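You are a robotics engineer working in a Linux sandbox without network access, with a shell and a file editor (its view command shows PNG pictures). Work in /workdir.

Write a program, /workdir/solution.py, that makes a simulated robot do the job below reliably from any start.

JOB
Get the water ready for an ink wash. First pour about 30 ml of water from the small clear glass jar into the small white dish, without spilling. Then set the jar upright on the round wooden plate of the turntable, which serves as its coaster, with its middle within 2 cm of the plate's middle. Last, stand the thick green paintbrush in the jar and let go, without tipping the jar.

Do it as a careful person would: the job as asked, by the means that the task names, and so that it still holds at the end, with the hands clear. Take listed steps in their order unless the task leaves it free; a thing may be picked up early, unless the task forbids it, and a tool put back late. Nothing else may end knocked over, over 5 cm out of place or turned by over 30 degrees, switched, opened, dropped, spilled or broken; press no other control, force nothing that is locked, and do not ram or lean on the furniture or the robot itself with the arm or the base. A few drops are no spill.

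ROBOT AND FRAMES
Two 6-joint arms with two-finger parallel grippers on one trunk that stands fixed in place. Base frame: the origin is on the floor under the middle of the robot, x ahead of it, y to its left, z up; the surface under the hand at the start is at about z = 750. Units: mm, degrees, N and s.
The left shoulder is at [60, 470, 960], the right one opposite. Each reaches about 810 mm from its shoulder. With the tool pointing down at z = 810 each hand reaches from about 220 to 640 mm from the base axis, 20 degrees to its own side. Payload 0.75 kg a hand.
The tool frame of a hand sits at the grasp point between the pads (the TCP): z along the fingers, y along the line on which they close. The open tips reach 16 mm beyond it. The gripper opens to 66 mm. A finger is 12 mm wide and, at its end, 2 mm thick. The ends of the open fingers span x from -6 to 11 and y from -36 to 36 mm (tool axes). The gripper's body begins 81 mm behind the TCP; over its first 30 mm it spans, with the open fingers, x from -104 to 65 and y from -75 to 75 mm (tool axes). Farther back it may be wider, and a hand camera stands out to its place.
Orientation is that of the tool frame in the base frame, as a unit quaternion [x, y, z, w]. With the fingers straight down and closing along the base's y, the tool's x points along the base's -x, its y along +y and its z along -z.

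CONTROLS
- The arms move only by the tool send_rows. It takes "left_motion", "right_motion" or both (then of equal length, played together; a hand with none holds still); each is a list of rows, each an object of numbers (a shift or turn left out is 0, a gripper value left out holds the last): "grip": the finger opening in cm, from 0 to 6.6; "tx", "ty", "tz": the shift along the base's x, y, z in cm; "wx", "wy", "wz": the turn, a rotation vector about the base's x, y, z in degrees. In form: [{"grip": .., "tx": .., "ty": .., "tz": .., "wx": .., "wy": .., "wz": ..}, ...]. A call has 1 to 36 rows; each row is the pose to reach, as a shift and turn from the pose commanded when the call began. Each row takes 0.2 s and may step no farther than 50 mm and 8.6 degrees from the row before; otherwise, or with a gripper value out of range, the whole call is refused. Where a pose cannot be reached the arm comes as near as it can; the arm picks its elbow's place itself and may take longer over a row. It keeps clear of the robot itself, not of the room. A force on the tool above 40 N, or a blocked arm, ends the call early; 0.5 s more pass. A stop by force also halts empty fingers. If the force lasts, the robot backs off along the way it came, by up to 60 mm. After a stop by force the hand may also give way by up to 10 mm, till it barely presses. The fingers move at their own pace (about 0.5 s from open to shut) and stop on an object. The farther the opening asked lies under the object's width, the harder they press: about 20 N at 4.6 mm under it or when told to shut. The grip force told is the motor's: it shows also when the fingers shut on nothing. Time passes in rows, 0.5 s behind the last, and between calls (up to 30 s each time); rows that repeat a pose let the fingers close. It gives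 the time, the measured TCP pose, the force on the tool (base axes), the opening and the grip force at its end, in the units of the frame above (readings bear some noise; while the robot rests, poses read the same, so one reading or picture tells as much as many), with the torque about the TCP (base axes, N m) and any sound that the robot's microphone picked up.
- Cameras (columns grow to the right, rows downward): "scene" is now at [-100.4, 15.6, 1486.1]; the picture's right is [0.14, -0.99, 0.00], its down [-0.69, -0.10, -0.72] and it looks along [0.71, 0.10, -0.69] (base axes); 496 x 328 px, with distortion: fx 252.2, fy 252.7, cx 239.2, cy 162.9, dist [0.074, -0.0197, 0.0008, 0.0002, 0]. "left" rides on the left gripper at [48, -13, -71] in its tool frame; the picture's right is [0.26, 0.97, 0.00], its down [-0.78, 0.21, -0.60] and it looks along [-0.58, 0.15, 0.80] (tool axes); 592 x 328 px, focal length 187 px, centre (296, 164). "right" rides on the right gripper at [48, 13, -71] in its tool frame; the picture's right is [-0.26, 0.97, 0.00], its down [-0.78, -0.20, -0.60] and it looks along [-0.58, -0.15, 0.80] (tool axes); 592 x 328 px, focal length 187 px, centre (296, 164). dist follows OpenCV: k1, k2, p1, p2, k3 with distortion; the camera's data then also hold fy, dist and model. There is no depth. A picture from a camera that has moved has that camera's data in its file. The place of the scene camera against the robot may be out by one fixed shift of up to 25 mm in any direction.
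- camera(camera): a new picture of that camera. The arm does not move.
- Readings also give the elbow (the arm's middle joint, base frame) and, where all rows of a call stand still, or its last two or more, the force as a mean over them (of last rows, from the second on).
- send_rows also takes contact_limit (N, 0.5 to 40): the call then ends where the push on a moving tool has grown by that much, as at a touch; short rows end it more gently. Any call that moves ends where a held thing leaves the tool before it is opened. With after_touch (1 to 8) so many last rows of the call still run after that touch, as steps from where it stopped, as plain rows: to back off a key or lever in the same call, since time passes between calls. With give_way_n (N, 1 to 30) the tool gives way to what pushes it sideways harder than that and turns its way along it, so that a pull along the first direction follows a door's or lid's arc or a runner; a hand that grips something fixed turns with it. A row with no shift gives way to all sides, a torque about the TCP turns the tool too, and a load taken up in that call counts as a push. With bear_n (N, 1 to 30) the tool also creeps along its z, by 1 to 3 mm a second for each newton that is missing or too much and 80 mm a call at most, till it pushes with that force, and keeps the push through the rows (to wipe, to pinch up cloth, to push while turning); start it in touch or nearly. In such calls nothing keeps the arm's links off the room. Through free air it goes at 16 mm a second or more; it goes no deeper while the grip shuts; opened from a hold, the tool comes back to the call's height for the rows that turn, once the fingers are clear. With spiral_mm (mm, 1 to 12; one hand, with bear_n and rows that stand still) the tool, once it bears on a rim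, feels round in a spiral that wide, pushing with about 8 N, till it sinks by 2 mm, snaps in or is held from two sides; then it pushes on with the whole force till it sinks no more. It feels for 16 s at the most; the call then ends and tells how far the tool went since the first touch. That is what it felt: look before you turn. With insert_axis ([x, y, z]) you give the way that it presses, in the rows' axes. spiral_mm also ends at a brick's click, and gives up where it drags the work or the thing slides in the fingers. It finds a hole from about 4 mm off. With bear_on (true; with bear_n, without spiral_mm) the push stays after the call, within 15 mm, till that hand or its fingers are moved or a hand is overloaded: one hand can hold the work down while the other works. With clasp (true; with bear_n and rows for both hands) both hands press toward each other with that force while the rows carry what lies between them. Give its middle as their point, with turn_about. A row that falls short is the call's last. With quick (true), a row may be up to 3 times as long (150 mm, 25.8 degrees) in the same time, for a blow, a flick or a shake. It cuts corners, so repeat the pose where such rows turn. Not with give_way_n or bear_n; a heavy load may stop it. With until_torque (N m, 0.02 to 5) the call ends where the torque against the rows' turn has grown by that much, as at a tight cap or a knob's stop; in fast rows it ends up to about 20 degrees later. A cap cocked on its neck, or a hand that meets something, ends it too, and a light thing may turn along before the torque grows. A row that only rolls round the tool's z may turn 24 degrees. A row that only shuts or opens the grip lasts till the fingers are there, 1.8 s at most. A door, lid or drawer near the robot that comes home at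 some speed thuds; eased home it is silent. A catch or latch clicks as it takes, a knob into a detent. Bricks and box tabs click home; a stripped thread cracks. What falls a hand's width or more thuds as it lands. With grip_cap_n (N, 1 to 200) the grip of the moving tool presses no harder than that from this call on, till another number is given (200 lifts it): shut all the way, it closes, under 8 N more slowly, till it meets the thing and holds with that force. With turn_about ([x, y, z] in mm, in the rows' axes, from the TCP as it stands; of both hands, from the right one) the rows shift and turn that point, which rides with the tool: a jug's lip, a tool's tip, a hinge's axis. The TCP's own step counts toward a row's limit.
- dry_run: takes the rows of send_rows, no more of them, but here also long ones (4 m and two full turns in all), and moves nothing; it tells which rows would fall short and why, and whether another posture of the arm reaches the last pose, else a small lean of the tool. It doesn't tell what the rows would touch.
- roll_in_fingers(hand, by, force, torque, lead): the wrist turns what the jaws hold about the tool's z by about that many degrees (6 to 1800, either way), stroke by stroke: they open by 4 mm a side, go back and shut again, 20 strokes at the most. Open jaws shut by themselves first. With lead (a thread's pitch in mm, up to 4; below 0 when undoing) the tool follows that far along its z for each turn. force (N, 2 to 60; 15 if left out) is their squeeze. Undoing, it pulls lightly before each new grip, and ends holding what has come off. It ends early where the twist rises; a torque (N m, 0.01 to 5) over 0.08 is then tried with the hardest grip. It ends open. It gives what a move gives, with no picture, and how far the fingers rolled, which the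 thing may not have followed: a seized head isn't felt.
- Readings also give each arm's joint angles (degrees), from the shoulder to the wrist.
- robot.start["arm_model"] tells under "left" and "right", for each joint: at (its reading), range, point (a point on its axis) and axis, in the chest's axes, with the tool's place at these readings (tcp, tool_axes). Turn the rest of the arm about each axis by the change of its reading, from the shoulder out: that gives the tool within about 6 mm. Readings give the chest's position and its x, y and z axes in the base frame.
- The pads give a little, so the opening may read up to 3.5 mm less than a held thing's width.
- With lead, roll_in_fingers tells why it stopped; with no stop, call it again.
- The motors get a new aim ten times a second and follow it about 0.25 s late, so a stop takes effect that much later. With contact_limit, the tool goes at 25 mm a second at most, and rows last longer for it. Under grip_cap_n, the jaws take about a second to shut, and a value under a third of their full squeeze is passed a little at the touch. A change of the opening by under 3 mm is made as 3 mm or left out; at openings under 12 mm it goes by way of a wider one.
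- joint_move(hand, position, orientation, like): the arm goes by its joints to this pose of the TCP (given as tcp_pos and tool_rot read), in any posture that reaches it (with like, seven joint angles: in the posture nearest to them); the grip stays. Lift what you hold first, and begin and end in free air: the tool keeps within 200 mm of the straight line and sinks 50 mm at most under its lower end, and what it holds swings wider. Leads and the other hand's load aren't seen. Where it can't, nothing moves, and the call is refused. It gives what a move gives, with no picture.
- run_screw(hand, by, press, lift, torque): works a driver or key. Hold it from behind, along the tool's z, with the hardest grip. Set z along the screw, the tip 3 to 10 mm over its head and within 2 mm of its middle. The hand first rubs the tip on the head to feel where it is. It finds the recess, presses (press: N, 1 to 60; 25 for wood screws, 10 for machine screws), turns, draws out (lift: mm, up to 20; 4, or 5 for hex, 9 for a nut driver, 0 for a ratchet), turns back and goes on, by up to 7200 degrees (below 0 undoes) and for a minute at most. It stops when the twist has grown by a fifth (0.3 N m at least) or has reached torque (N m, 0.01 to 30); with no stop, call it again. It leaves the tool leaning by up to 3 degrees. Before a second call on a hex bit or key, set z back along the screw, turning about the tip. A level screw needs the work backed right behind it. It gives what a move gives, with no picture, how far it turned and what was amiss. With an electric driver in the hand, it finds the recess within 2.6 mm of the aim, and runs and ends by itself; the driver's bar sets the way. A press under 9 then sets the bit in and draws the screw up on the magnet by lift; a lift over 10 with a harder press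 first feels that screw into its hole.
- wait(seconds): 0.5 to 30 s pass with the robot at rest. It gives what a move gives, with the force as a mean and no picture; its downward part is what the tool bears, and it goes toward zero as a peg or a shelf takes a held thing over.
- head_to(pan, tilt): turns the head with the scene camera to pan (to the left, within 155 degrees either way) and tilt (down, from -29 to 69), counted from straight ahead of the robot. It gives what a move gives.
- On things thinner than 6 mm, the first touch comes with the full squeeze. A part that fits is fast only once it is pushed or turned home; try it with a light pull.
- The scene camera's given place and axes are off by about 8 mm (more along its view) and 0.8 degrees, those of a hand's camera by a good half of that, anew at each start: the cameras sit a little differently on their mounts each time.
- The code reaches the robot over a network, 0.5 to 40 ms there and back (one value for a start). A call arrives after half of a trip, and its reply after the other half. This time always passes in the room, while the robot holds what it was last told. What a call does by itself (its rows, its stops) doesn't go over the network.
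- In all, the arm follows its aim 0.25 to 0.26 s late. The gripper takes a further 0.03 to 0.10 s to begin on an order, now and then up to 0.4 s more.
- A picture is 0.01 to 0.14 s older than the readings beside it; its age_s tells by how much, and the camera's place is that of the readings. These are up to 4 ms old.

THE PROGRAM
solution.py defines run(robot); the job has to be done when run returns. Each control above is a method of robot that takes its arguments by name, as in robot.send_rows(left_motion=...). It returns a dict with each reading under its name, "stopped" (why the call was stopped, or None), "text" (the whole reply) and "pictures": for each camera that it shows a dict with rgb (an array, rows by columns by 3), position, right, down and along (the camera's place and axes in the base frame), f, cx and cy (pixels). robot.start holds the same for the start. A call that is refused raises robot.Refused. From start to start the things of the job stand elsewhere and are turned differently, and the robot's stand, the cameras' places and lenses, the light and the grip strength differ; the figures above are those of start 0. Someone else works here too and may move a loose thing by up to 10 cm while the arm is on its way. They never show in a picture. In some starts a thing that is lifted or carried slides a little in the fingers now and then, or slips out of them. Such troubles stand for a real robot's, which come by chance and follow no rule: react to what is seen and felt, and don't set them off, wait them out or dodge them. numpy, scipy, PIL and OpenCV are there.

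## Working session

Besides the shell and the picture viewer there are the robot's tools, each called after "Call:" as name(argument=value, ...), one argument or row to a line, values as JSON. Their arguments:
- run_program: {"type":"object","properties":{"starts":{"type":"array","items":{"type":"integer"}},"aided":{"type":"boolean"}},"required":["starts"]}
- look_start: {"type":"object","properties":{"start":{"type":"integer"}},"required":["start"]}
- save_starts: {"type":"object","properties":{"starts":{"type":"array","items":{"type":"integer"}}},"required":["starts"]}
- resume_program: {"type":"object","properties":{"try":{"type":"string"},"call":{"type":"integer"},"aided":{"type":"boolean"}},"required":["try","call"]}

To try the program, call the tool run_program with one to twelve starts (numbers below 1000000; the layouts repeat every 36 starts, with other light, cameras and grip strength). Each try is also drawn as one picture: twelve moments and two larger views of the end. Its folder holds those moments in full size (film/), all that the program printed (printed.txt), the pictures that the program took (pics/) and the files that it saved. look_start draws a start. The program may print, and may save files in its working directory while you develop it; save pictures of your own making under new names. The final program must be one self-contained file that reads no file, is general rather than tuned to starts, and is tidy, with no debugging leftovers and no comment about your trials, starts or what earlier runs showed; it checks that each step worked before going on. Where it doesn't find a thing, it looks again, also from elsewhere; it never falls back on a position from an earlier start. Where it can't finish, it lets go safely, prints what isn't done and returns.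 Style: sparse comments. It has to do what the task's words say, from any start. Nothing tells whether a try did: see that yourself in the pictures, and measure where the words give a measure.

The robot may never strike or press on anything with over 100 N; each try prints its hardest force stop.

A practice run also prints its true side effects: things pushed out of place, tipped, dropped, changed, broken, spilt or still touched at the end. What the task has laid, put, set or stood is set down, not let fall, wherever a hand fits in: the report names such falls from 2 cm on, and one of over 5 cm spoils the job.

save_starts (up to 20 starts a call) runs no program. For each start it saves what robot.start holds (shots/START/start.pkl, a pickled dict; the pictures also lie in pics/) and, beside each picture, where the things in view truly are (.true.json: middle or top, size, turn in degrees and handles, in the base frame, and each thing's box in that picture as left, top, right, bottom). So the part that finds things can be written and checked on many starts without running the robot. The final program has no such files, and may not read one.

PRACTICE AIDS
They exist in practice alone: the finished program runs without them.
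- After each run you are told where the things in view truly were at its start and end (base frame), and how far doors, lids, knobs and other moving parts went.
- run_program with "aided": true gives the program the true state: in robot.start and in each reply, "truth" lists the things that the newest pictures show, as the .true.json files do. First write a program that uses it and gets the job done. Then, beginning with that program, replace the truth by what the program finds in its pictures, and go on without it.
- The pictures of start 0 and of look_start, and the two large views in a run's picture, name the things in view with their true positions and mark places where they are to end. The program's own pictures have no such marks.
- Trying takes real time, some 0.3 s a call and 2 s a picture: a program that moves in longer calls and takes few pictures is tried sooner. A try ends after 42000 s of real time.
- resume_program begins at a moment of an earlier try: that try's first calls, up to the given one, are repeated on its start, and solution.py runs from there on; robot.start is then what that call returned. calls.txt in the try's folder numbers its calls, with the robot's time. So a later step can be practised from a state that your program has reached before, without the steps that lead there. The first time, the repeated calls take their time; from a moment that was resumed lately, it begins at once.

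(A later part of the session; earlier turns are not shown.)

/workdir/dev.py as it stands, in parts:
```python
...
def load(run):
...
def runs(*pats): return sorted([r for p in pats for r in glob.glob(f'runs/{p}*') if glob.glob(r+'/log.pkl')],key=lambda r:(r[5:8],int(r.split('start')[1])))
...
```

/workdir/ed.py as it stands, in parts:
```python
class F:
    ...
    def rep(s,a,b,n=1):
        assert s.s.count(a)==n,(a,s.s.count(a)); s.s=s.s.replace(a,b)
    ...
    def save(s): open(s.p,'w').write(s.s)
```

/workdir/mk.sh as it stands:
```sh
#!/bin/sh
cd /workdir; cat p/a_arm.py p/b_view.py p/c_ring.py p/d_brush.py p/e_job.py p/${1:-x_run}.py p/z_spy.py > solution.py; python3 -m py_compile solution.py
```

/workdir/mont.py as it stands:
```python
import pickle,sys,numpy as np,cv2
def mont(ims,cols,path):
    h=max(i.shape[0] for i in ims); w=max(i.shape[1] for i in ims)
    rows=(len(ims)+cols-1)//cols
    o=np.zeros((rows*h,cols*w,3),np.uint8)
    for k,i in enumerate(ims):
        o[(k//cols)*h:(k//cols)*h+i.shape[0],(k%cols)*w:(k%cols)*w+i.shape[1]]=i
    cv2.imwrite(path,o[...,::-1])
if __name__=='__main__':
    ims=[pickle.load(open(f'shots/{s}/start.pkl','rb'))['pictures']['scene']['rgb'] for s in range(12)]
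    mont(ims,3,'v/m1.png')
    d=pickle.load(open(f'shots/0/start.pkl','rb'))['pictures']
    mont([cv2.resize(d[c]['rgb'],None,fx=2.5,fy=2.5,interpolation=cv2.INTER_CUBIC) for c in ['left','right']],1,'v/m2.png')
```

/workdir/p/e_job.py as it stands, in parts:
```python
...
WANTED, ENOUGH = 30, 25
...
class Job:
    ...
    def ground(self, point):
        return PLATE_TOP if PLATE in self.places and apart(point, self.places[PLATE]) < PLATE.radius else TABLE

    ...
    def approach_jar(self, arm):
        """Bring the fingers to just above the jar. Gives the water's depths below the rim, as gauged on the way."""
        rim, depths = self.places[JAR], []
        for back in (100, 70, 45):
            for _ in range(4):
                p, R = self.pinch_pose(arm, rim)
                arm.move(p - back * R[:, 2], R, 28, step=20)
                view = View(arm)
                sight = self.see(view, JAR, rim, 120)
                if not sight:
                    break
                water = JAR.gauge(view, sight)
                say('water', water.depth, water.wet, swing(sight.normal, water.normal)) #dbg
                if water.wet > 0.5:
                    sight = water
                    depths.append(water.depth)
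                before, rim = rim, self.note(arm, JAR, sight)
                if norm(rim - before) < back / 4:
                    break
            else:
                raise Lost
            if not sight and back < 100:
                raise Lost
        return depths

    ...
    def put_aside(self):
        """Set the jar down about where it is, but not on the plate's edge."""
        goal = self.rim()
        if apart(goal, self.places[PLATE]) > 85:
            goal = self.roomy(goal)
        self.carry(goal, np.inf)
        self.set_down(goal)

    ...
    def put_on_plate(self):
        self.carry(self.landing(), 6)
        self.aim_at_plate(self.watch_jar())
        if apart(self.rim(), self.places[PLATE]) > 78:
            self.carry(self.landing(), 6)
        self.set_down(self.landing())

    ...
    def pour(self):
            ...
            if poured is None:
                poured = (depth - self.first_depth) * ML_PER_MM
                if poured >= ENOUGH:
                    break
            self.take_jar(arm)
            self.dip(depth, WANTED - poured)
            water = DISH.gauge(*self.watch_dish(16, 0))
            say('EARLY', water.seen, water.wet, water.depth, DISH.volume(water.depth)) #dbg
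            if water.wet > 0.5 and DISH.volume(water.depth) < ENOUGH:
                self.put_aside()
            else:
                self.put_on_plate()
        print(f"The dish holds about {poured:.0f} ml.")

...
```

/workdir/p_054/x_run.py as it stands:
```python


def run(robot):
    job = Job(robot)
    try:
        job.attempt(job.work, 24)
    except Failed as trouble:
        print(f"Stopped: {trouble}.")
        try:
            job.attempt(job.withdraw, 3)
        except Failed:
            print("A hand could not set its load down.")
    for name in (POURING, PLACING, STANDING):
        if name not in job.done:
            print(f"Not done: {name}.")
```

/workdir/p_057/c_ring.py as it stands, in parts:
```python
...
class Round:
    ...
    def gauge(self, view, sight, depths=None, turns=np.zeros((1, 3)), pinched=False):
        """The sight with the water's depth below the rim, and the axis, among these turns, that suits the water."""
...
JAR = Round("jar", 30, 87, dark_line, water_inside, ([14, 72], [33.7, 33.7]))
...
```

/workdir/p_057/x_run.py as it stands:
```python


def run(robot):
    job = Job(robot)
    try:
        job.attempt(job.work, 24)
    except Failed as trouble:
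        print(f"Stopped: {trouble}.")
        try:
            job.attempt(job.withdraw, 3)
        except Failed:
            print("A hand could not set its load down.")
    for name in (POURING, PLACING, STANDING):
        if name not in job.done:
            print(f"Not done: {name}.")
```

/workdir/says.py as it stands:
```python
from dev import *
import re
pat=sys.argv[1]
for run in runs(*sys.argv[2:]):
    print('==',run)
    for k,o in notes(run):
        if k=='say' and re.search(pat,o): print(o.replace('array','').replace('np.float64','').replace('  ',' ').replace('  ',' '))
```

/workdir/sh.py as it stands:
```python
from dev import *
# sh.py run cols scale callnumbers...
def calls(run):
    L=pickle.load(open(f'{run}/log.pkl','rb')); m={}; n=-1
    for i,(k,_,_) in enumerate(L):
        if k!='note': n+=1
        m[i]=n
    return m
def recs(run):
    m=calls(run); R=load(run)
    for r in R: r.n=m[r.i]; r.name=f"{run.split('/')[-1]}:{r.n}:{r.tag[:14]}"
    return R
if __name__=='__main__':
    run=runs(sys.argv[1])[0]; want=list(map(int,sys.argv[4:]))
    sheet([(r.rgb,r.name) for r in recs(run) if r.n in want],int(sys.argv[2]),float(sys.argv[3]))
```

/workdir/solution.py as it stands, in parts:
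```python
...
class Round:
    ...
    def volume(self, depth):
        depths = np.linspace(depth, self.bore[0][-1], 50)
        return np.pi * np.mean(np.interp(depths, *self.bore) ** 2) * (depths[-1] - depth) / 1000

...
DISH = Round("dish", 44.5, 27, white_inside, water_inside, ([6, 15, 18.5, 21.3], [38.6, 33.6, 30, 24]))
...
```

```bash
cd /workdir && cat dev.py | head -90; cat p/z_spy.py; cat p/b_view.py | sed -n 1,105p
```

```text
import pickle,glob,sys,types,importlib,numpy as np,cv2
from mont import mont
np.set_printoptions(precision=1,suppress=True,linewidth=220)
def code(*parts):
    m=types.ModuleType('sol'); exec(compile(''.join(open(f'p/{p}.py').read() for p in parts),'sol','exec'),m.__dict__); return m
class Rec: pass
def load(run):
    L=pickle.load(open(f'{run}/log.pkl','rb')); st={}; T={}; out=[]
    start=L[0][2]
    for i,(n,k,o) in enumerate(L):
        if n=='note': continue
        st={**st,**o}
        t=o.get('truth')
        if t:
            if isinstance(t,dict): t=t.get('things',t)
            T={**T,**{x['name']:x for x in t if not(x['name']=='ink brush' and x['size'][0]<12)}}
        if n=='camera':
            r=Rec(); r.i=i; r.tag=k['tag']; r.cam=k['camera']; r.pic=o['pictures'][r.cam]; r.rgb=r.pic['rgb']; r.st=st; r.T=T; r.run=run; r.bias=k.get('bias'); r.start=start; r.name=f"{run.split('/')[-1]}:{i}:{r.tag}"; out.append(r)
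    return out
def notes(run): return [(k['tag'],o) for n,k,o in pickle.load(open(f'{run}/log.pkl','rb')) if n=='note']
def runs(*pats): return sorted([r for p in pats for r in glob.glob(f'runs/{p}*') if glob.glob(r+'/log.pkl')],key=lambda r:(r[5:8],int(r.split('start')[1])))
def sheet(items,cols,sc=1,box=None,path='v/a.png'):
    ims=[]
    for im,label in items:
        if box: im=im[box[1]:box[3],box[0]:box[2]]
        im=cv2.resize(np.ascontiguousarray(im).astype(np.uint8),None,fx=sc,fy=sc,interpolation=cv2.INTER_CUBIC if sc>1 else cv2.INTER_AREA)
        cv2.putText(im,label,(3,12),0,.4,(0,255,255),1); ims.append(im)
    mont(ims,cols,path)
def arm_of(S,r):
    rob=types.SimpleNamespace(start=r.start if 'arm_model' in r.start else pickle.load(open('shots/0/start.pkl','rb')))
    a=S.Arm(rob,r.cam,dict(r.st)); a.picture=lambda:r.rgb
    return a
_M={}
def view(S,r):
    key=(r.run,r.cam)
    if key not in _M:
        import os
        f=f'{r.run}/mount_{r.cam}.npy'
        if not os.path.exists(f):
            rs=[x for x in load(r.run) if x.cam==r.cam and x.st[r.cam+'_gripper_width']>27][:7]
            np.save(f,np.median([S.View(arm_of(S,x)).arm.mounts[0] for x in rs],0))
        _M[key]=np.load(f)
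    a=arm_of(S,r); a.mounts=[_M[key]]*7
    if r.bias is not None and r.bias[0].shape==(6,): a.offsets,a.lift=r.bias
    return S.View(a)

import pickle as _pickle, traceback as _tb
np.set_printoptions(precision=1,suppress=True,linewidth=200)
class Spy:
    def __init__(s,r):
        s._r=r; s.start=dict(r.start); s.Refused=r.Refused; s.log=[('start',{},r.start)]; s.truth={}; s._t(r.start); s.tag=''; s.n=0
        if 'arm_model' not in s.start:
            s.start['arm_model']=MODEL0['arm_model']; s.start['chest position']=MODEL0['chest position']
    def _t(s,o):
        t=o.get('truth')
        if t:
            if isinstance(t,dict): t=t.get('things',t)
            for x in t:
                if x['name']=='ink brush' and x['size'][0]<12: continue
                s.truth[x['name']]=x
    def __getattr__(s,n):
        f=getattr(s._r,n)
        def g(**k):
            o=f(**k); s.n+=1; s.log.append((n,dict(k,tag=s.where(),bias=s.bias(k.get('camera'))),o)); s._t(o)
            if o.get('stopped'): print('   STOP',s.n,o['stopped'])
            ex=[x for x in o['text'].split('\n') if not x.startswith(('left','right','chest','head','time','stops so','stopped'))]
            if ex and n!='camera': print('   TXT',s.n,ex)
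            return o
        return g
    def where(s):
        import sys
        f=sys._getframe(2); o=[]
        while f and f.f_code.co_name!='run':
            if f.f_code.co_name not in('picture','__init__','g','follow','move','<genexpr>','settle'): o.append(f.f_code.co_name)
            f=f.f_back
        return '<'.join(o[:2])
    def bias(s,c):
        a=_ARMS.get(c); return a and (a.offsets.copy(),a.lift.copy())
    def note(s,k,v): s.log.append(('note',{'tag':k},v))
_ARMS={}
_ai=Arm.__init__
def _init(a,*x): _ai(a,*x); _ARMS[a.name]=a; globals()['SPY']=a.robot
Arm.__init__=_init
def say(*a):
    import sys
    t=' '.join(f'{x:.2f}' if isinstance(x,float) else str(x) for x in a)
    SPY.log.append(('note',{'tag':'say'},f'[{sum(n!="note" for n,_,_ in SPY.log)-1}] '+t))
_run=run
def run(robot):
    s=Spy(robot)
    try: _run(s)
    except Exception: _tb.print_exc(file=__import__('sys').stdout)
    finally: _pickle.dump(s.log,open('log.pkl','wb'))

FOCUS, CENTRE = 187.3, vec(295.5, 163.5)
# A finger's two tip corners, a point on each of its long edges and its bulging root,
# in tool axes, with y counted from its inner face.
FINGER = np.array([[8.3, 0.6, 16.8], [-1.3, 0, 15.2], [17.5, 21.7, -30], [-21, 5.4, -40],
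                   [25, 32, -46], [14, 32, -52], [20, 24, -69], [34, 9, -60], [-23, 11, -107]])


def sample(image, pixels):
    places = pixels.reshape(-1, 2).astype(np.float32)
    padded = np.resize(places, (len(places) // 1024 + 1, 1024, 2))
    values = cv2.remap(image, padded, None, cv2.INTER_LINEAR, borderMode=cv2.BORDER_REPLICATE)
    return values.reshape(-1, *image.shape[2:])[:len(places)].reshape(pixels.shape[:-1] + image.shape[2:])


def peaks(scores, steps):
    """Place and height of the best score in each row."""
    best = np.clip(scores.argmax(-1), 1, len(steps) - 2)
    a, b, c = (np.take_along_axis(scores, best[..., None] + i, -1)[..., 0] for i in (-1, 0, 1))
    return steps[best] + np.clip((a - c) / 2 / np.minimum(a - 2 * b + c, -1e-9), -1, 1) * (steps[1] - steps[0]), b


def fingers(width):
    finger = FINGER + vec(0, width / 2, 0)
    return finger, finger * vec(1, -1, 1)


class View:
    """A hand camera's picture. Its places are those that the arm's readings give them from this pose."""

    def __init__(self, arm):
        self.arm = arm
        self.rgb = arm.picture().astype(np.float32)
        self.grey = np.log(self.rgb.mean(2) + 15)
        self.blue = np.log(self.rgb[..., 2] + 15)
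        self.red = np.log(self.rgb[..., 0] + 15)
        self.tint = self.blue - self.red
        self.tcp, self.tool = arm.pose()
        if arm.width() > 27 and len(arm.mounts) < 7:
            arm.mounts.append(self.find_mount())
        self.place(np.median(arm.mounts, 0))

    def place(self, mount):
        side = self.arm.side
        camera = axes(vec(-0.5765, 0.1535 * side, 0.8025), vec(0.2565 * side, 0.9665, 0))
        self.eye = self.tcp + self.tool @ (vec(48, -13 * side, -71) + mount[:3])
        self.axes = self.tool @ turn(mount[3:]) @ camera
        self.free = np.ones(self.grey.shape, np.float32)
        for finger in fingers(self.arm.width()):
            outline = np.int32(self.pixels(self.tcp + finger @ self.tool.T).round())
            for part in (outline[:4], outline[2:]):
                cv2.fillConvexPoly(self.free, cv2.convexHull(part), 0)
        self.free = cv2.erode(self.free, np.ones((7, 7)), borderValue=0)

    def pixels(self, points):
        local = (points - self.eye) @ self.axes
        return FOCUS * local[..., :2] / np.maximum(local[..., 2:], 1) + CENTRE

    def shows(self, points):
        """Which points are in the picture and not behind a finger."""
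        pixels, local = self.pixels(points), (points - self.tcp) @ self.tool
        in_front = (local[..., 0] > 12) & (np.linalg.norm(local, axis=-1) < 70)
        return in_front & (np.abs(pixels - CENTRE) < CENTRE).all(-1) | (sample(self.free, pixels) > 0.5)

    def beside(self, point, other):
        """How far the other point lies from the line of sight through this one."""
        return norm(np.cross(unit(point - self.eye), other - self.eye))

    def across(self, points, along, outward):
        """Pixels of points on a line, and the line's normals there."""
        pixels = self.pixels(points)
        normals = (self.pixels(points + 0.1 * along) - pixels)[..., ::-1] * vec(1, -1)
        normals *= np.sign(np.sum(normals * (self.pixels(points + 0.1 * outward) - pixels), -1, keepdims=True))
        return pixels, normals / (np.linalg.norm(normals, axis=-1, keepdims=True) + 1e-12)

    def find_mount(self):
        """How the camera sits on the hand, from the outline of the open fingers."""
        edges = [(f[i] + part * (f[j] - f[i]), f[j] - f[i], f[i] + f[j] - 2 * f[:4].mean(0))
                 for f in fingers(self.arm.width())
                 for i, j, parts in ((0, 1, (0.25, 0.75, 5)), (0, 2, (0.063, 0.47, 14)), (1, 3, (0.06, 0.6, 14)))
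                 for part in np.linspace(*parts)]
        points, along, outward = np.transpose(edges, (1, 0, 2)) @ self.tool.T
        points = points + self.tcp
        self.place(np.zeros(6))
        normals = self.across(points, along, outward)[1]
        centre = self.eye

        def drawn(mount):
            moved = (points - centre - self.tool @ mount[:3]) @ self.tool @ turn(mount[3:]) @ self.tool.T
            return self.pixels(centre + moved)

        shifts = np.mgrid[-16:17, -12:13, -15:16:3].reshape(3, -1).T
        pixels = self.pixels(points - (shifts @ self.tool.T)[:, None])
        contrast = sample(self.grey, pixels + 2 * normals) - sample(self.grey, pixels - 2 * normals)
        mount = np.r_[shifts[np.clip(contrast, -0.5, 0.5).mean(1).argmax()], 0, 0, 0].astype(float)
        for reach in (4, 2.5):
            steps = np.arange(-reach, reach + 0.1, 0.5)
            pixels = drawn(mount)[:, None] + steps[:, None] * normals[:, None]
            outside, inside = (sample(self.rgb.mean(2), pixels + way * normals[:, None]) for way in (1, -1))
            offsets, strength = peaks(outside - inside, steps)
            found = drawn(mount) + offsets[:, None] * normals
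            mount = least_squares(lambda m: np.r_[np.sum((drawn(m) - found) * normals, 1)[strength > 8], 1.5 * m[3:]],
                                  mount, loss="soft_l1", f_scale=0.4).x
        return mount
```

```bash
cd /workdir && cat > t100.py <<'EOF'
from sh import *
# height jumps (lift) from one approach picture to the next
out=[]
for run in runs(*sys.argv[1:]):
    L=pickle.load(open(f'{run}/log.pkl','rb')); m=calls(run)
    C=[(m[i],k) for i,(n,k,o) in enumerate(L) if n=='camera' and k.get('bias') is not None and k['bias'][0].shape==(6,)]
    for (n,a),(n2,b) in zip(C,C[1:]):
        if a['tag'].startswith('approach_jar') and a['camera']==b['camera']:
            out.append((abs(b['bias'][1][2]-a['bias'][1][2]),run,n))
out.sort(reverse=True); print(len(out),np.percentile([o[0] for o in out],[50,90,99]))
for o in out[:12]: print(o)
EOF
python3 t100.py 04 05 06
```

```text
873 [0.7 3.2 8.2]
(np.float64(32.92018791627595), 'runs/066_start387', 122)
(np.float64(24.50276853965306), 'runs/066_start567', 114)
(np.float64(23.509169619955173), 'runs/066_start567', 78)
(np.float64(11.404079629691978), 'runs/040_start32', 431)
(np.float64(11.054952968418206), 'runs/040_start32', 453)
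(np.float64(10.225339334695605), 'runs/066_start387', 17)
(np.float64(9.587065643237679), 'runs/040_start32', 429)
(np.float64(9.067900614412565), 'runs/040_start32', 451)
(np.float64(8.642064363520376), 'runs/066_start531', 36)
(np.float64(7.973578188403735), 'runs/041_start303', 141)
(np.float64(6.933562909172338), 'runs/041_start77', 73)
(np.float64(6.558979786134955), 'runs/066_start567', 38)
```

```bash
cd /workdir && cat > e3.py <<'EOF'
from ed import F
f=F('p/e_job.py')
f.rep('''                if not sight:
                    break
                water = JAR.gauge(view, sight)
''','''                if not sight:
                    break
                if abs(sight.centre[2] - self.ground(sight.centre) - JAR.height) > 25:
                    raise Lost
                water = JAR.gauge(view, sight)
''')
f.save()
EOF
PYTHONPATH=. python3 e3.py; python3 t99.py | grep '^27'; ./mk.sh x_pour1
```

```text
27 yaw 22 inset 9 stretch 535 lean 30 wrist 522/545 clear 18 margin 54
```

Call:
run_program(
  starts=[27,315,387,423,459,495,531,567],
  aided=true,
)

```text
start 27: the program ran to its end; ended at 79 s after 52 calls; force stops 0; side effects: none; picture: runs/067_start27/film.png
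truly, at the start (base frame, mm): water jar middle [338.0, 121.0, 794.0], turned 48.0 degrees; mixing dish middle [494.0, 99.0, 765.0], turned 2.0 degrees; turntable top [420.0, -100.0, 795.0], turned -90.0 degrees; ink brush middle [420.0, -250.0, 756.0], turned -90.0 degrees; turntable plate middle [420.0, -100.0, 788.0], turned to -0.0 degrees (shut 0.0, open 360.0)
truly, at the end (base frame, mm): water jar middle [420.0, -91.0, 839.0], turned 44.0 degrees; mixing dish middle [495.0, 99.0, 765.0], turned 2.0 degrees; turntable top [420.0, -100.0, 795.0], turned -90.0 degrees; ink brush middle [420.0, -250.0, 756.0], turned -90.0 degrees; turntable plate middle [420.0, -100.0, 788.0], turned to -0.1 degrees (shut 0.0, open 360.0); drawing sheet middle [750.0, 196.0, 750.0], its own corners [[602.0, 401.0, 750.0], [600.0, -9.0, 758.0], [898.0, -10.0, 754.0], [898.0, 410.0, 754.0]], 100% lying open; graphite pencil middle [716.0, -73.0, 754.0], turned -2.0 degrees; drawing pen middle [747.0, 326.0, 756.0], turned -173.0 degrees; dip pen middle [715.0, -127.0, 754.0], turned 95.0 degrees; pen cap middle [740.0, 384.0, 758.0], turned -173.0 degrees; ink brush middle [725.0, -184.0, 754.0], turned -95.0 degrees
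truly, parts that move: turntable plate turns from 0 (shut) to 360 (open) degrees: -0 at the start, -0.1 to -0 on the way, -0.1 at the end
The dish holds about 26 ml.

start 315: the program ran to its end; ended at 81 s after 54 calls; force stops 0; side effects: none; picture: runs/067_start315/film.png
truly, at the start (base frame, mm): water jar middle [338.0, 121.0, 794.0], turned 48.0 degrees; mixing dish middle [494.0, 99.0, 765.0], turned 2.0 degrees; turntable top [420.0, -100.0, 795.0], turned -90.0 degrees; ink brush middle [420.0, -250.0, 756.0], turned -90.0 degrees; turntable plate middle [420.0, -100.0, 788.0], turned to -0.0 degrees (shut 0.0, open 360.0)
truly, at the end (base frame, mm): water jar middle [402.0, -74.0, 839.0], turned 47.0 degrees; mixing dish middle [495.0, 99.0, 765.0], turned 2.0 degrees; turntable top [420.0, -100.0, 795.0], turned -90.0 degrees; ink brush middle [420.0, -250.0, 756.0], turned -90.0 degrees; turntable plate middle [420.0, -100.0, 788.0], turned to 0.4 degrees (shut 0.0, open 360.0); drawing sheet middle [750.0, 196.0, 750.0], its own corners [[602.0, 401.0, 750.0], [600.0, -10.0, 758.0], [898.0, -10.0, 754.0], [898.0, 410.0, 754.0]], 100% lying open; graphite pencil middle [716.0, -73.0, 754.0], turned -2.0 degrees; drawing pen middle [747.0, 325.0, 756.0], turned -173.0 degrees; dip pen middle [715.0, -127.0, 754.0], turned 95.0 degrees; pen cap middle [740.0, 384.0, 758.0], turned -173.0 degrees; ink brush middle [725.0, -184.0, 754.0], turned -95.0 degrees
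truly, parts that move: turntable plate turns from 0 (shut) to 360 (open) degrees: -0 at the start, -0 to 0.4 on the way, 0.4 at the end
The dish holds about 29 ml.

start 387: the program ran to its end; ended at 149 s after 102 calls; force stops 0; side effects: none; picture: runs/067_start387/film.png
truly, at the start (base frame, mm): water jar middle [338.0, 121.0, 794.0], turned 48.0 degrees; mixing dish middle [494.0, 99.0, 765.0], turned 2.0 degrees; turntable top [420.0, -100.0, 795.0], turned -90.0 degrees; ink brush middle [420.0, -250.0, 756.0], turned -90.0 degrees; turntable plate middle [420.0, -100.0, 788.0], turned to -0.0 degrees (shut 0.0, open 360.0)
truly, at the end (base frame, mm): water jar middle [418.0, -103.0, 839.0], turned 36.0 degrees; mixing dish middle [495.0, 99.0, 765.0], turned 2.0 degrees; turntable top [420.0, -100.0, 795.0], turned -88.0 degrees; ink brush middle [420.0, -250.0, 756.0], turned -90.0 degrees; turntable plate middle [420.0, -100.0, 788.0], turned to 1.8 degrees (shut 0.0, open 360.0); drawing sheet middle [750.0, 196.0, 750.0], its own corners [[602.0, 401.0, 750.0], [600.0, -10.0, 758.0], [898.0, -10.0, 754.0], [898.0, 410.0, 754.0]], 100% lying open; graphite pencil middle [716.0, -73.0, 754.0], turned -2.0 degrees; drawing pen middle [747.0, 325.0, 756.0], turned -173.0 degrees; dip pen middle [715.0, -127.0, 754.0], turned 95.0 degrees; pen cap middle [740.0, 384.0, 758.0], turned -173.0 degrees; ink brush middle [725.0, -184.0, 754.0], turned -95.0 degrees
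truly, parts that move: turntable plate turns from 0 (shut) to 360 (open) degrees: -0 at the start, -0 to 1.8 on the way, 1.8 at the end
The dish holds about 36 ml.

start 423: the program ran to its end; ended at 145 s after 97 calls; force stops 0; side effects: none; picture: runs/067_start423/film.png
truly, at the start (base frame, mm): water jar middle [338.0, 121.0, 794.0], turned 48.0 degrees; mixing dish middle [494.0, 99.0, 765.0], turned 2.0 degrees; turntable top [420.0, -100.0, 795.0], turned -90.0 degrees; ink brush middle [420.0, -250.0, 756.0], turned -90.0 degrees; turntable plate middle [420.0, -100.0, 788.0], turned to -0.0 degrees (shut 0.0, open 360.0)
truly, at the end (base frame, mm): water jar middle [421.0, -98.0, 839.0], turned 33.0 degrees; mixing dish middle [494.0, 99.0, 765.0], turned 2.0 degrees; turntable top [420.0, -100.0, 795.0], turned -91.0 degrees; ink brush middle [420.0, -250.0, 756.0], turned -90.0 degrees; turntable plate middle [420.0, -100.0, 788.0], turned to -1.2 degrees (shut 0.0, open 360.0); drawing sheet middle [750.0, 196.0, 750.0], its own corners [[602.0, 401.0, 750.0], [600.0, -10.0, 758.0], [898.0, -10.0, 754.0], [898.0, 410.0, 754.0]], 100% lying open; graphite pencil middle [716.0, -73.0, 754.0], turned -2.0 degrees; dip pen middle [715.0, -127.0, 754.0], turned 95.0 degrees; drawing pen middle [747.0, 325.0, 756.0], turned -173.0 degrees; pen cap middle [740.0, 384.0, 758.0], turned -173.0 degrees; ink brush middle [725.0, -184.0, 754.0], turned -95.0 degrees
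truly, parts that move: turntable plate turns from 0 (shut) to 360 (open) degrees: -0 at the start, -1.2 to 2 on the way, -1.2 at the end
The dish holds about 29 ml.

start 459: the program ran to its end; ended at 79 s after 52 calls; force stops 0; side effects: none; picture: runs/067_start459/film.png
truly, at the start (base frame, mm): water jar middle [338.0, 121.0, 794.0], turned 48.0 degrees; mixing dish middle [494.0, 99.0, 765.0], turned 2.0 degrees; turntable top [420.0, -100.0, 795.0], turned -90.0 degrees; ink brush middle [420.0, -250.0, 756.0], turned -90.0 degrees; turntable plate middle [420.0, -100.0, 788.0], turned to -0.0 degrees (shut 0.0, open 360.0); ruler middle [710.0, -255.0, 751.0], turned 2.0 degrees; dip pen middle [715.0, -127.0, 754.0], turned 95.0 degrees; ink brush middle [725.0, -184.0, 754.0], turned -95.0 degrees; graphite pencil middle [716.0, -73.0, 754.0], turned -2.0 degrees
truly, at the end (base frame, mm): water jar middle [422.0, -93.0, 839.0], turned 43.0 degrees; mixing dish middle [494.0, 99.0, 765.0], turned 2.0 degrees; turntable top [420.0, -100.0, 795.0], turned -91.0 degrees; ink brush middle [420.0, -250.0, 756.0], turned -90.0 degrees; turntable plate middle [420.0, -100.0, 788.0], turned to -1.4 degrees (shut 0.0, open 360.0); drawing sheet middle [750.0, 196.0, 750.0], its own corners [[602.0, 401.0, 750.0], [600.0, -10.0, 758.0], [898.0, -10.0, 754.0], [898.0, 410.0, 754.0]], 100% lying open; graphite pencil middle [716.0, -73.0, 754.0], turned -2.0 degrees; drawing pen middle [747.0, 325.0, 756.0], turned -173.0 degrees; dip pen middle [715.0, -127.0, 754.0], turned 95.0 degrees; pen cap middle [740.0, 384.0, 758.0], turned -173.0 degrees; ink brush middle [725.0, -184.0, 754.0], turned -95.0 degrees
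truly, parts that move: turntable plate turns from 0 (shut) to 360 (open) degrees: -0 at the start, -1.4 to -0 on the way, -1.4 at the end
The dish holds about 30 ml.

start 495: the program ran to its end; ended at 81 s after 52 calls; force stops 0; side effects: none; picture: runs/067_start495/film.png
truly, at the start (base frame, mm): water jar middle [338.0, 121.0, 794.0], turned 48.0 degrees; mixing dish middle [494.0, 99.0, 765.0], turned 2.0 degrees; turntable top [420.0, -100.0, 795.0], turned -90.0 degrees; ink brush middle [420.0, -250.0, 756.0], turned -90.0 degrees; turntable plate middle [420.0, -100.0, 788.0], turned to -0.0 degrees (shut 0.0, open 360.0)
truly, at the end (base frame, mm): water jar middle [421.0, -97.0, 839.0], turned 42.0 degrees; mixing dish middle [495.0, 99.0, 765.0], turned 2.0 degrees; turntable top [420.0, -100.0, 795.0], turned -89.0 degrees; ink brush middle [420.0, -250.0, 756.0], turned -90.0 degrees; turntable plate middle [420.0, -100.0, 788.0], turned to 0.5 degrees (shut 0.0, open 360.0); drawing sheet middle [750.0, 196.0, 750.0], its own corners [[602.0, 401.0, 750.0], [600.0, -10.0, 758.0], [898.0, -10.0, 754.0], [898.0, 410.0, 754.0]], 100% lying open; graphite pencil middle [716.0, -73.0, 754.0], turned -2.0 degrees; drawing pen middle [747.0, 325.0, 756.0], turned -173.0 degrees; dip pen middle [715.0, -127.0, 754.0], turned 95.0 degrees; pen cap middle [740.0, 384.0, 758.0], turned -173.0 degrees; ink brush middle [725.0, -184.0, 754.0], turned -95.0 degrees
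truly, parts that move: turntable plate turns from 0 (shut) to 360 (open) degrees: -0 at the start, -0 to 0.5 on the way, 0.5 at the end
The dish holds about 27 ml.

start 531: the program ran to its end; ended at 125 s after 87 calls; force stops 0; side effects: none; picture: runs/067_start531/film.png
truly, at the start (base frame, mm): water jar middle [338.0, 121.0, 794.0], turned 48.0 degrees; mixing dish middle [494.0, 99.0, 765.0], turned 2.0 degrees; turntable top [420.0, -100.0, 795.0], turned -90.0 degrees; ink brush middle [420.0, -250.0, 756.0], turned -90.0 degrees; turntable plate middle [420.0, -100.0, 788.0], turned to -0.0 degrees (shut 0.0, open 360.0)
truly, at the end (base frame, mm): water jar middle [426.0, -107.0, 839.0], turned 40.0 degrees; mixing dish middle [494.0, 99.0, 765.0], turned 2.0 degrees; turntable top [420.0, -100.0, 795.0], turned -91.0 degrees; ink brush middle [420.0, -250.0, 756.0], turned -90.0 degrees; turntable plate middle [420.0, -100.0, 788.0], turned to -1.0 degrees (shut 0.0, open 360.0); drawing sheet middle [750.0, 196.0, 750.0], its own corners [[602.0, 401.0, 750.0], [600.0, -10.0, 758.0], [898.0, -10.0, 754.0], [898.0, 410.0, 754.0]], 100% lying open; graphite pencil middle [716.0, -73.0, 754.0], turned -2.0 degrees; drawing pen middle [747.0, 325.0, 756.0], turned -173.0 degrees; dip pen middle [715.0, -127.0, 754.0], turned 95.0 degrees; pen cap middle [740.0, 384.0, 758.0], turned -173.0 degrees; ink brush middle [725.0, -184.0, 754.0], turned -95.0 degrees
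truly, parts that move: turntable plate turns from 0 (shut) to 360 (open) degrees: -0 at the start, -1 to -0 on the way, -1 at the end
recover 25 ['take_jar', 'check_grip']
The dish holds about 32 ml.

start 567: the program ran to its end; ended at 147 s after 100 calls; force stops 0; side effects: none; picture: runs/067_start567/film.png
truly, at the start (base frame, mm): water jar middle [338.0, 121.0, 794.0], turned 48.0 degrees; mixing dish middle [494.0, 99.0, 765.0], turned 2.0 degrees; turntable top [420.0, -100.0, 795.0], turned -90.0 degrees; ink brush middle [420.0, -250.0, 756.0], turned -90.0 degrees; turntable plate middle [420.0, -100.0, 788.0], turned to -0.0 degrees (shut 0.0, open 360.0)
truly, at the end (base frame, mm): water jar middle [421.0, -102.0, 839.0], turned 36.0 degrees; mixing dish middle [494.0, 99.0, 765.0], turned 2.0 degrees; turntable top [420.0, -100.0, 795.0], turned -94.0 degrees; ink brush middle [420.0, -250.0, 756.0], turned -90.0 degrees; turntable plate middle [420.0, -100.0, 788.0], turned to -4.3 degrees (shut 0.0, open 360.0); drawing sheet middle [750.0, 196.0, 750.0], its own corners [[602.0, 401.0, 750.0], [600.0, -9.0, 758.0], [898.0, -10.0, 754.0], [898.0, 410.0, 754.0]], 100% lying open; graphite pencil middle [716.0, -73.0, 754.0], turned -2.0 degrees; drawing pen middle [747.0, 326.0, 756.0], turned -173.0 degrees; dip pen middle [715.0, -127.0, 754.0], turned 95.0 degrees; pen cap middle [740.0, 384.0, 758.0], turned -173.0 degrees; ink brush middle [725.0, -184.0, 754.0], turned -95.0 degrees
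truly, parts that move: turntable plate turns from 0 (shut) to 360 (open) degrees: -0 at the start, -4.3 to -0 on the way, -4.3 at the end
The dish holds about 30 ml.
```

```bash
cd /workdir && python3 says.py 'yaw|ready|EARLY|GAUGE|jar-dish|\] dish|\] plate' 067 | cut -c1-200; cat t93.py; python3 t93.py 067
```

```text
== runs/067_start27
[9] yaw 22 531.74
[30] dish 0.66 [ 2. -11.8 5.3]
[30] plate 0.52 [12.4 1.9 3.6] [ 4.3 -7.5 32.5]
[30] yaw 28 565.87
[32] dish 0.49 [-0.4 -1.9 7.1]
[34] tilt 41.77 42 jar-dish error [2.3 1.5 3. ] [ 3.6 -9.3 0. ]
[35] ready 45.25 46 brim 51.44 peak 62.10 depth 35.50 amount 30
[39] dish 0.73 [-5.6 0.9 6.4]
[39] EARLY 0.79 0.72 12.92 25.18
[42] plate 0.54 [-3. -9.9 -1.6] [ 1.4 2.7 36.1]
[52] GAUGE 1.00 12.70 26.00
== runs/067_start315
[9] yaw 20 526.14
[29] dish 0.77 [ -3.2 -13. 7.4]
[29] plate 0.52 [-3.3 -6.7 -1.7] [ 4.9 2. 37.7]
[29] yaw 24 553.11
[31] dish 0.19 [-4. -0.7 5.7]
[33] tilt 42.42 43 jar-dish error [-2.7 5. 0.9] [ 4.3 -9. 0. ]
[34] ready 46.63 47 brim 52.63 peak 62.99 depth 37.05 amount 30
[38] dish 0.55 [-9.3 -0.3 5.6]
[38] EARLY 0.62 0.35 11.60 30.29
[43] plate 0.57 [-0.4 0.7 -0.9] [ 1.4 2.4 36.8]
[54] GAUGE 0.99 12.04 28.54
== runs/067_start387
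[9] yaw 22 533.27
[29] dish 0.65 [ -0. -11.9 4.9]
[29] plate 0.59 [ 2.7 -13.4 -4.9] [ 7.4 6.6 40.4]
[29] yaw 22 546.88
[31] dish 0.28 [-3.3 1.6 5.7]
[33] tilt 41.97 41 jar-dish error [-0.4 2.9 1. ] [ 4.6 -8.9 0. ]
[34] ready 46.08 45 brim 51.96 peak 62.49 depth 36.18 amount 30
[38] dish 0.64 [-7.2 0.3 5.8]
[38] EARLY 0.59 0.45 5.83 55.17
[43] plate 0.45 [ 3.7 6.3 -2.2] [-1.5 1.9 34.6]
[56] GAUGE 0.99 14.23 20.32
[56] yaw 22 538.12
[78] dish 0.40 [ 0.7 -3.5 8. ]
[78] plate 0.64 [ 1.4 -5. -3.9] [ 5.9 7. 41.8]
[78] yaw 22 551.18
[80] dish 0.23 [ 6.4 -1.4 -23.4]
[82] tilt 46.26 47 jar-dish error [-7.4 5. 1.2] [ 4.6 -8.9 0. ]
[83] ready 50.56 52 brim 56.58 peak 63.08 depth 42.89 amount 9.68
[87] dish 0.69 [-12.1 0.6 7.2]
[87] EARLY 0.67 0.61 10.17 36.06
[92] plate 0.45 [ 1.8 4.4 -1.8] [-3. 1.9 37.3]
[102] GAUGE 1.00 10.09 36.38
== runs/067_start423
[9] yaw 22 530.96
[31] dish 0.52 [1.5 2.2 0.2]
[31] plate 0.69 [ 8.6 3.4 -2.1] [ 1.8 -2. 37.7]
[31] yaw 22 530.84
[33] dish 0.62 [ 1.1 -1.7 2.1]
[35] tilt 44.74 42 jar-dish error [ 1.6 -4.7 2.7] [ 4.6 -8.9 0. ]
[36] ready 48.57 45 brim 54.59 peak 64.49 depth 39.81 amount 30
[40] dish 0.52 [-0.6 -0.4 0.9]
[40] EARLY 0.48 0.49 7.76 46.35
[43] plate 0.50 [-3.2 4.4 -1.2] [ 4.6 -5.6 35.4]
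[53] GAUGE 0.98 14.14 20.65
[53] yaw 24 536.81
[75] dish 0.48 [-1.2 -6.2 9.2]
[75] plate 0.52 [ 6.7 -3.8 3.8] [ 2.6 -6.6 30.3]
[75] yaw 26 554.34
[77] dish 0.65 [-5.2 3.4 5.7]
[79] tilt 47.05 46 jar-dish error [-5.2 -2.4 -0.9] [ 4. -9.2 0. ]
[80] ready 50.65 50 brim 56.72 peak 63.15 depth 43.11 amount 9.35
[84] dish 0.63 [-7.5 3.2 5.4]
[84] EARLY 0.61 0.67 11.89 29.14
[87] plate 0.54 [-1.6 -4.1 0.9] [ 2.3 -2.5 35.9]
[97] GAUGE 0.98 11.86 29.25
== runs/067_start459
[9] yaw 20 527.37
[29] dish 0.68 [ 0.6 -8.7 6.3]
[29] plate 0.49 [9.9 6.8 3.9] [ 1.8 -7.6 32.9]
[29] yaw 28 565.31
[31] dish 0.63 [-6.9 2.6 9.4]
[33] tilt 42.37 44 jar-dish error [-0.7 2.9 1.4] [ 3.6 -9.3 0. ]
[34] ready 46.70 48 brim 52.63 peak 63.00 depth 37.05 amount 30
[38] dish 0.77 [-8.6 1.8 7.2]
[38] EARLY 0.81 0.81 11.50 30.67
[41] plate 0.61 [-2.8 -7.5 -0.6] [ 1.1 -0.7 35.9]
[52] GAUGE 1.00 11.62 30.21
== runs/067_start495
[9] yaw 22 530.89
[29] dish 0.66 [ -6.7 -12.1 10.9]
[29] plate 0.54 [ 5.3 -2. 2.3] [ 4.9 -5.1 34.4]
[29] yaw 28 565.87
[31] dish 0.23 [-6.9 6.1 11.2]
[33] tilt 42.52 43 jar-dish error [-2.6 4.4 2.5] [ 3.6 -9.3 0. ]
[34] ready 47.04 47 brim 52.68 peak 63.04 depth 37.12 amount 30
[38] dish 0.63 [-8.7 3.1 5.9]
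[38] EARLY 0.66 0.48 11.97 28.82
[41] plate 0.42 [ 0.3 -4.3 -0.5] [ 1. -1.4 35.5]
[52] GAUGE 1.00 12.40 27.17
== runs/067_start531
[9] yaw 20 527.01
[44] yaw 24 537.40
[64] dish 0.57 [-0.8 3. -7.2]
[64] plate 0.59 [ 0.2 -7.1 -3.1] [-6.5 -0.1 37.7]
[64] yaw 18 508.67
[66] dish 0.57 [ 9. -1.1 -11.3]
[68] tilt 47.61 46 jar-dish error [ 3.7 -5.9 -1.9] [ 5.2 -8.5 0. ]
[69] ready 52.04 50 brim 57.80 peak 66.95 depth 44.93 amount 30
[73] dish 0.64 [ 6.7 -0.8 -5.1]
[73] EARLY 0.73 0.70 10.93 32.95
[76] plate 0.45 [-11. 6.3 -2.2] [ 5.6 -3.9 35.7]
[87] GAUGE 0.99 11.18 31.96
== runs/067_start567
[9] yaw 18 521.43
[31] dish 0.56 [ 1.4 -6.4 -1.9]
[31] plate 0.83 [ 4.1 3.2 -5. ] [ 2.3 -0.9 36.3]
[31] yaw 24 542.56
[33] dish 0.42 [ 4.5 4.6 -1.5]
[35] tilt 42.19 42 jar-dish error [ 7.4 0.4 -3.9] [ 4.2 -9.1 0. ]
[36] ready 46.24 46 brim 52.13 peak 62.62 depth 36.39 amount 30
[40] dish 0.65 [0.7 1.3 0.5]
[40] EARLY 0.65 0.41 8.20 44.41
[45] plate 0.54 [-0.8 -0.2 -6. ] [ 2.8 -1.4 36.1]
[57] GAUGE 0.95 13.87 21.64
[57] yaw 22 536.05
[79] dish 0.45 [-2.3 -4.7 5.9]
[79] plate 0.73 [2.7 1.5 0.3] [ 4.8 -3.1 37.1]
[79] yaw 26 557.17
[81] dish 0.45 [-6. 1.8 8. ]
[83] tilt 47.70 48 jar-dish error [-1.2 1.6 1.5] [ 4. -9.2 0. ]
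[84] ready 51.16 52 brim 57.23 peak 63.47 depth 43.96 amount 8.36
[88] dish 0.67 [-8.8 1.6 8.1]
[88] EARLY 0.61 0.67 11.19 31.91
[91] plate 0.47 [-0.1 -2.1 0.8] [ 0.2 -1.4 36.2]
[100] GAUGE 1.00 11.68 29.95
from sh import *
import re
S=code('a_arm')
for run in runs(*sys.argv[1:]):
    L=pickle.load(open(run+'/log.pkl','rb')); st=dict(L[0][2]); ready=False; err=''
    for n,k,o in L[1:]:
        if n=='note':
            if '] ready' in o: ready=True
            if 'jar-dish' in o: err=o.split('error')[1]
            continue
        if ready and n=='send_rows':
            a=S.Arm(types.SimpleNamespace(start=L[0][2]),'left',st); p0,R0=a.forward(a.joints())[:2]; q=a.joints(); Q=[]
            for r in k['left_motion']:
                q=a.inverse(p0+10*np.array([r['tx'],r['ty'],r['tz']]),S.turn([r['wx'],r['wy'],r['wz']])@R0,q); Q.append(q-a.joints())
            wrist=S.norm(p0-200*R0[:,2]-a.shoulder)
            print(run[5:].ljust(13),'q',a.joints().round(),'peak',np.array(Q[7]),'wr %.0f'%wrist,'t %.2f'%(o['time']-st['time']),len(Q),err,'F',st['left_contact_force'])
            break
        st.update(o)
067_start27   q [ 27.  56.  61.  60.  88. -40.] peak [ -2.3  12.1 -13.8  10.6  12.    9.5] wr 550 t 3.50 15  [2.3 1.5 3. ] [ 3.6 -9.3  0. ] F [-18.0, 8.9, 0.8]
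067_start315  q [ 27.  59.  56.  62.  90. -37.] peak [ -2.5  10.6 -12.3  11.6  10.7   7.7] wr 560 t 3.80 16  [-2.7  5.   0.9] [ 4.3 -9.   0. ] F [-24.5, 12.1, 1.3]
067_start387  q [ 27.  52.  69.  64.  80. -42.] peak [-2.8 10.1 -9.7  9.5 11.8  5.6] wr 531 t 3.50 15  [-0.4  2.9  1. ] [ 4.6 -8.9  0. ] F [-20.9, 9.6, 1.6]
067_start423  q [ 26.  51.  74.  68.  80. -50.] peak [-2.4  9.4 -8.3  8.7 11.1  5.6] wr 518 t 3.70 16  [ 1.6 -4.7  2.7] [ 4.6 -8.9  0. ] F [-19.8, 8.3, 1.9]
067_start459  q [ 27.  59.  57.  62.  92. -40.] peak [ -2.1  10.8 -12.2  11.   10.4   9.2] wr 558 t 3.80 16  [-0.7  2.9  1.4] [ 3.6 -9.3  0. ] F [-24.0, 11.1, 2.7]
067_start495  q [ 27.  58.  59.  63.  89. -41.] peak [ -2.1  11.5 -13.   10.2  11.1   9.2] wr 553 t 3.70 16  [-2.6  4.4  2.5] [ 3.6 -9.3  0. ] F [-24.6, 11.1, 1.7]
067_start531  q [ 24.  49.  81.  77.  78. -57.] peak [-2.2  8.5 -6.7  7.2 10.9  4.8] wr 497 t 4.10 18  [ 3.7 -5.9 -1.9] [ 5.2 -8.5  0. ] F [-16.7, 6.3, 2.6]
067_start567  q [ 27.  53.  67.  63.  86. -44.] peak [ -2.6  10.5 -10.3   9.9  11.4   6.6] wr 536 t 3.70 15  [ 7.4  0.4 -3.9] [ 4.2 -9.1  0. ] F [-20.9, 9.6, 1.5]
```

```bash
cd /workdir && rm -f v/a.png; E=1 python3 t91.py 067; python3 says.py 'EARLY' 04 05 06 | grep EARLY | awk '{print $4}' | sort -n | head -20 | tr '\n' ' '; python3 says.py 'EARLY' 04 05 06 | grep -c EARLY
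```

```text
0.35 0.41 0.45 0.48 0.49 0.53 0.57 0.60 0.60 0.60 0.61 0.64 0.65 0.65 0.66 0.67 0.67 0.67 0.68 0.68 106
```

View /workdir/v/a.png

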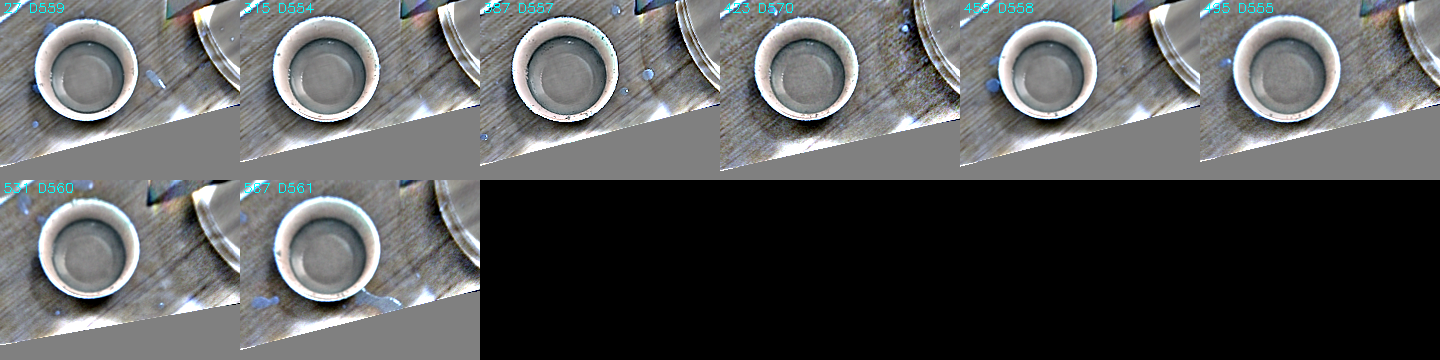

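```bash
cd /workdir && cat > e4.py <<'EOF'
from ed import F
f=F('p/e_job.py')
f.rep('''            if water.wet > 0.5 and DISH.volume(water.depth) < ENOUGH:
                self.put_aside()
            else:
                self.put_on_plate()
''','''            if water.wet > 0.5 and DISH.volume(water.depth) >= ENOUGH:
                self.put_on_plate()
            else:
                self.put_aside()
''')
f.save()
EOF
PYTHONPATH=. python3 e4.py; python3 final.py; cp solution.py final_068.py; mkdir -p p_068; cp p/[a-e]_*.py p/x_run.py p_068/; diff final_057.py solution.py
```

```text
undefined set()
unused {None, '__init__', 'run', '_'}
unused attrs set()
1276 lines
587a588
>         self.inset = 0
688,690c689,691
<         # More lean gives the reach for a far plate, but shows the rim more nearly edge on.
<         least = PINCH_LEAN + np.interp(apart(self.places[PLATE], arm.shoulder), (705, 735), (0, 5))
<         for lean in np.arange(least, 56, 2):
---
>         # More lean gives the reach for a far plate or dish, but shows the rim more nearly edge on.
>         stretch = max(apart(self.places[PLATE], arm.shoulder) - 705, self.pour_stretch() - 500)
>         for lean in np.arange(PINCH_LEAN + np.clip(stretch / 6, 0, 5), 56, 2):
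708a710,711
>                 if abs(sight.centre[2] - self.ground(sight.centre) - JAR.height) > 25:
>                     raise Lost
735a739
>                 self.release(arm)
891,893c895,896
<     def put_on_plate(self):
<         self.carry(self.landing(), 6)
<         plate = PLATE.follow(self.watch_jar(), self.places[PLATE], UP, square(2, 12), tilt=0.02)
---
>     def aim_at_plate(self, view):
>         plate = PLATE.follow(view, self.places[PLATE], UP, square(2, 12), tilt=0.02)
895a899,902
> 
>     def put_on_plate(self):
>         self.carry(self.landing(), 6)
>         self.aim_at_plate(self.watch_jar())
901a909,912
>     def by_dish(self, ahead):
>         """The point that lies `ahead` of the dish's middle on the jar's way over it."""
>         return self.places[DISH] + ahead * np.cross(UP, self.tip_axis) - self.inset * self.tip_axis
> 
903,907c914,918
<         """The jar tips about the arm's line to the dish, turned till the jar's bottom misses the plate."""
<         dish = self.places[DISH]
<         for yaw in range(0, 25, 2):
<             self.tip_axis = turn(-yaw * UP) @ self.left.outward(dish)
<             if apart(dish - 100 * np.cross(UP, self.tip_axis), self.places[PLATE]) > PLATE.radius + 50:
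---
>         """The jar tips about the arm's line to the dish, turned and drawn in till its bottom misses the plate."""
>         for yaw in range(0, 29, 2):
>             self.tip_axis = turn(-yaw * UP) @ self.left.outward(self.places[DISH])
>             self.inset = min(yaw / 2, 9)
>             if apart(self.by_dish(-100), self.places[PLATE]) > PLATE.radius + 53:
909a921,924
>     def pour_stretch(self):
>         """About how far from its shoulder the left wrist gets when the jar is tipped."""
>         return 0 if POURING in self.done else apart(self.by_dish(130) - 110 * self.tip_axis, self.left.shoulder)
> 
912c927
<         p, R, skin = self.jar_pose(self.places[DISH] + ahead * np.cross(UP, self.tip_axis), self.tip_axis, tilt, True)
---
>         p, R, skin = self.jar_pose(self.by_dish(ahead), self.tip_axis, tilt, True)
937a953,955
>         if self.inset:
>             self.aim_at_plate(view)
>             self.choose_tip_axis()
941c959
<         arm, dish = self.left, self.places[DISH]
---
>         arm = self.left
943,944c961
<         self.choose_tip_axis()
<         self.carry(dish - 105 * np.cross(UP, self.tip_axis), 1)
---
>         self.carry(self.by_dish(-105), 1)
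984a1002
>             self.choose_tip_axis()
999,1001c1017
<             if water.wet > 0.5 and DISH.volume(water.depth) < ENOUGH - 2:
<                 self.put_aside()
<             else:
---
>             if water.wet > 0.5 and DISH.volume(water.depth) >= ENOUGH:
1002a1019,1020
>             else:
>                 self.put_aside()
```

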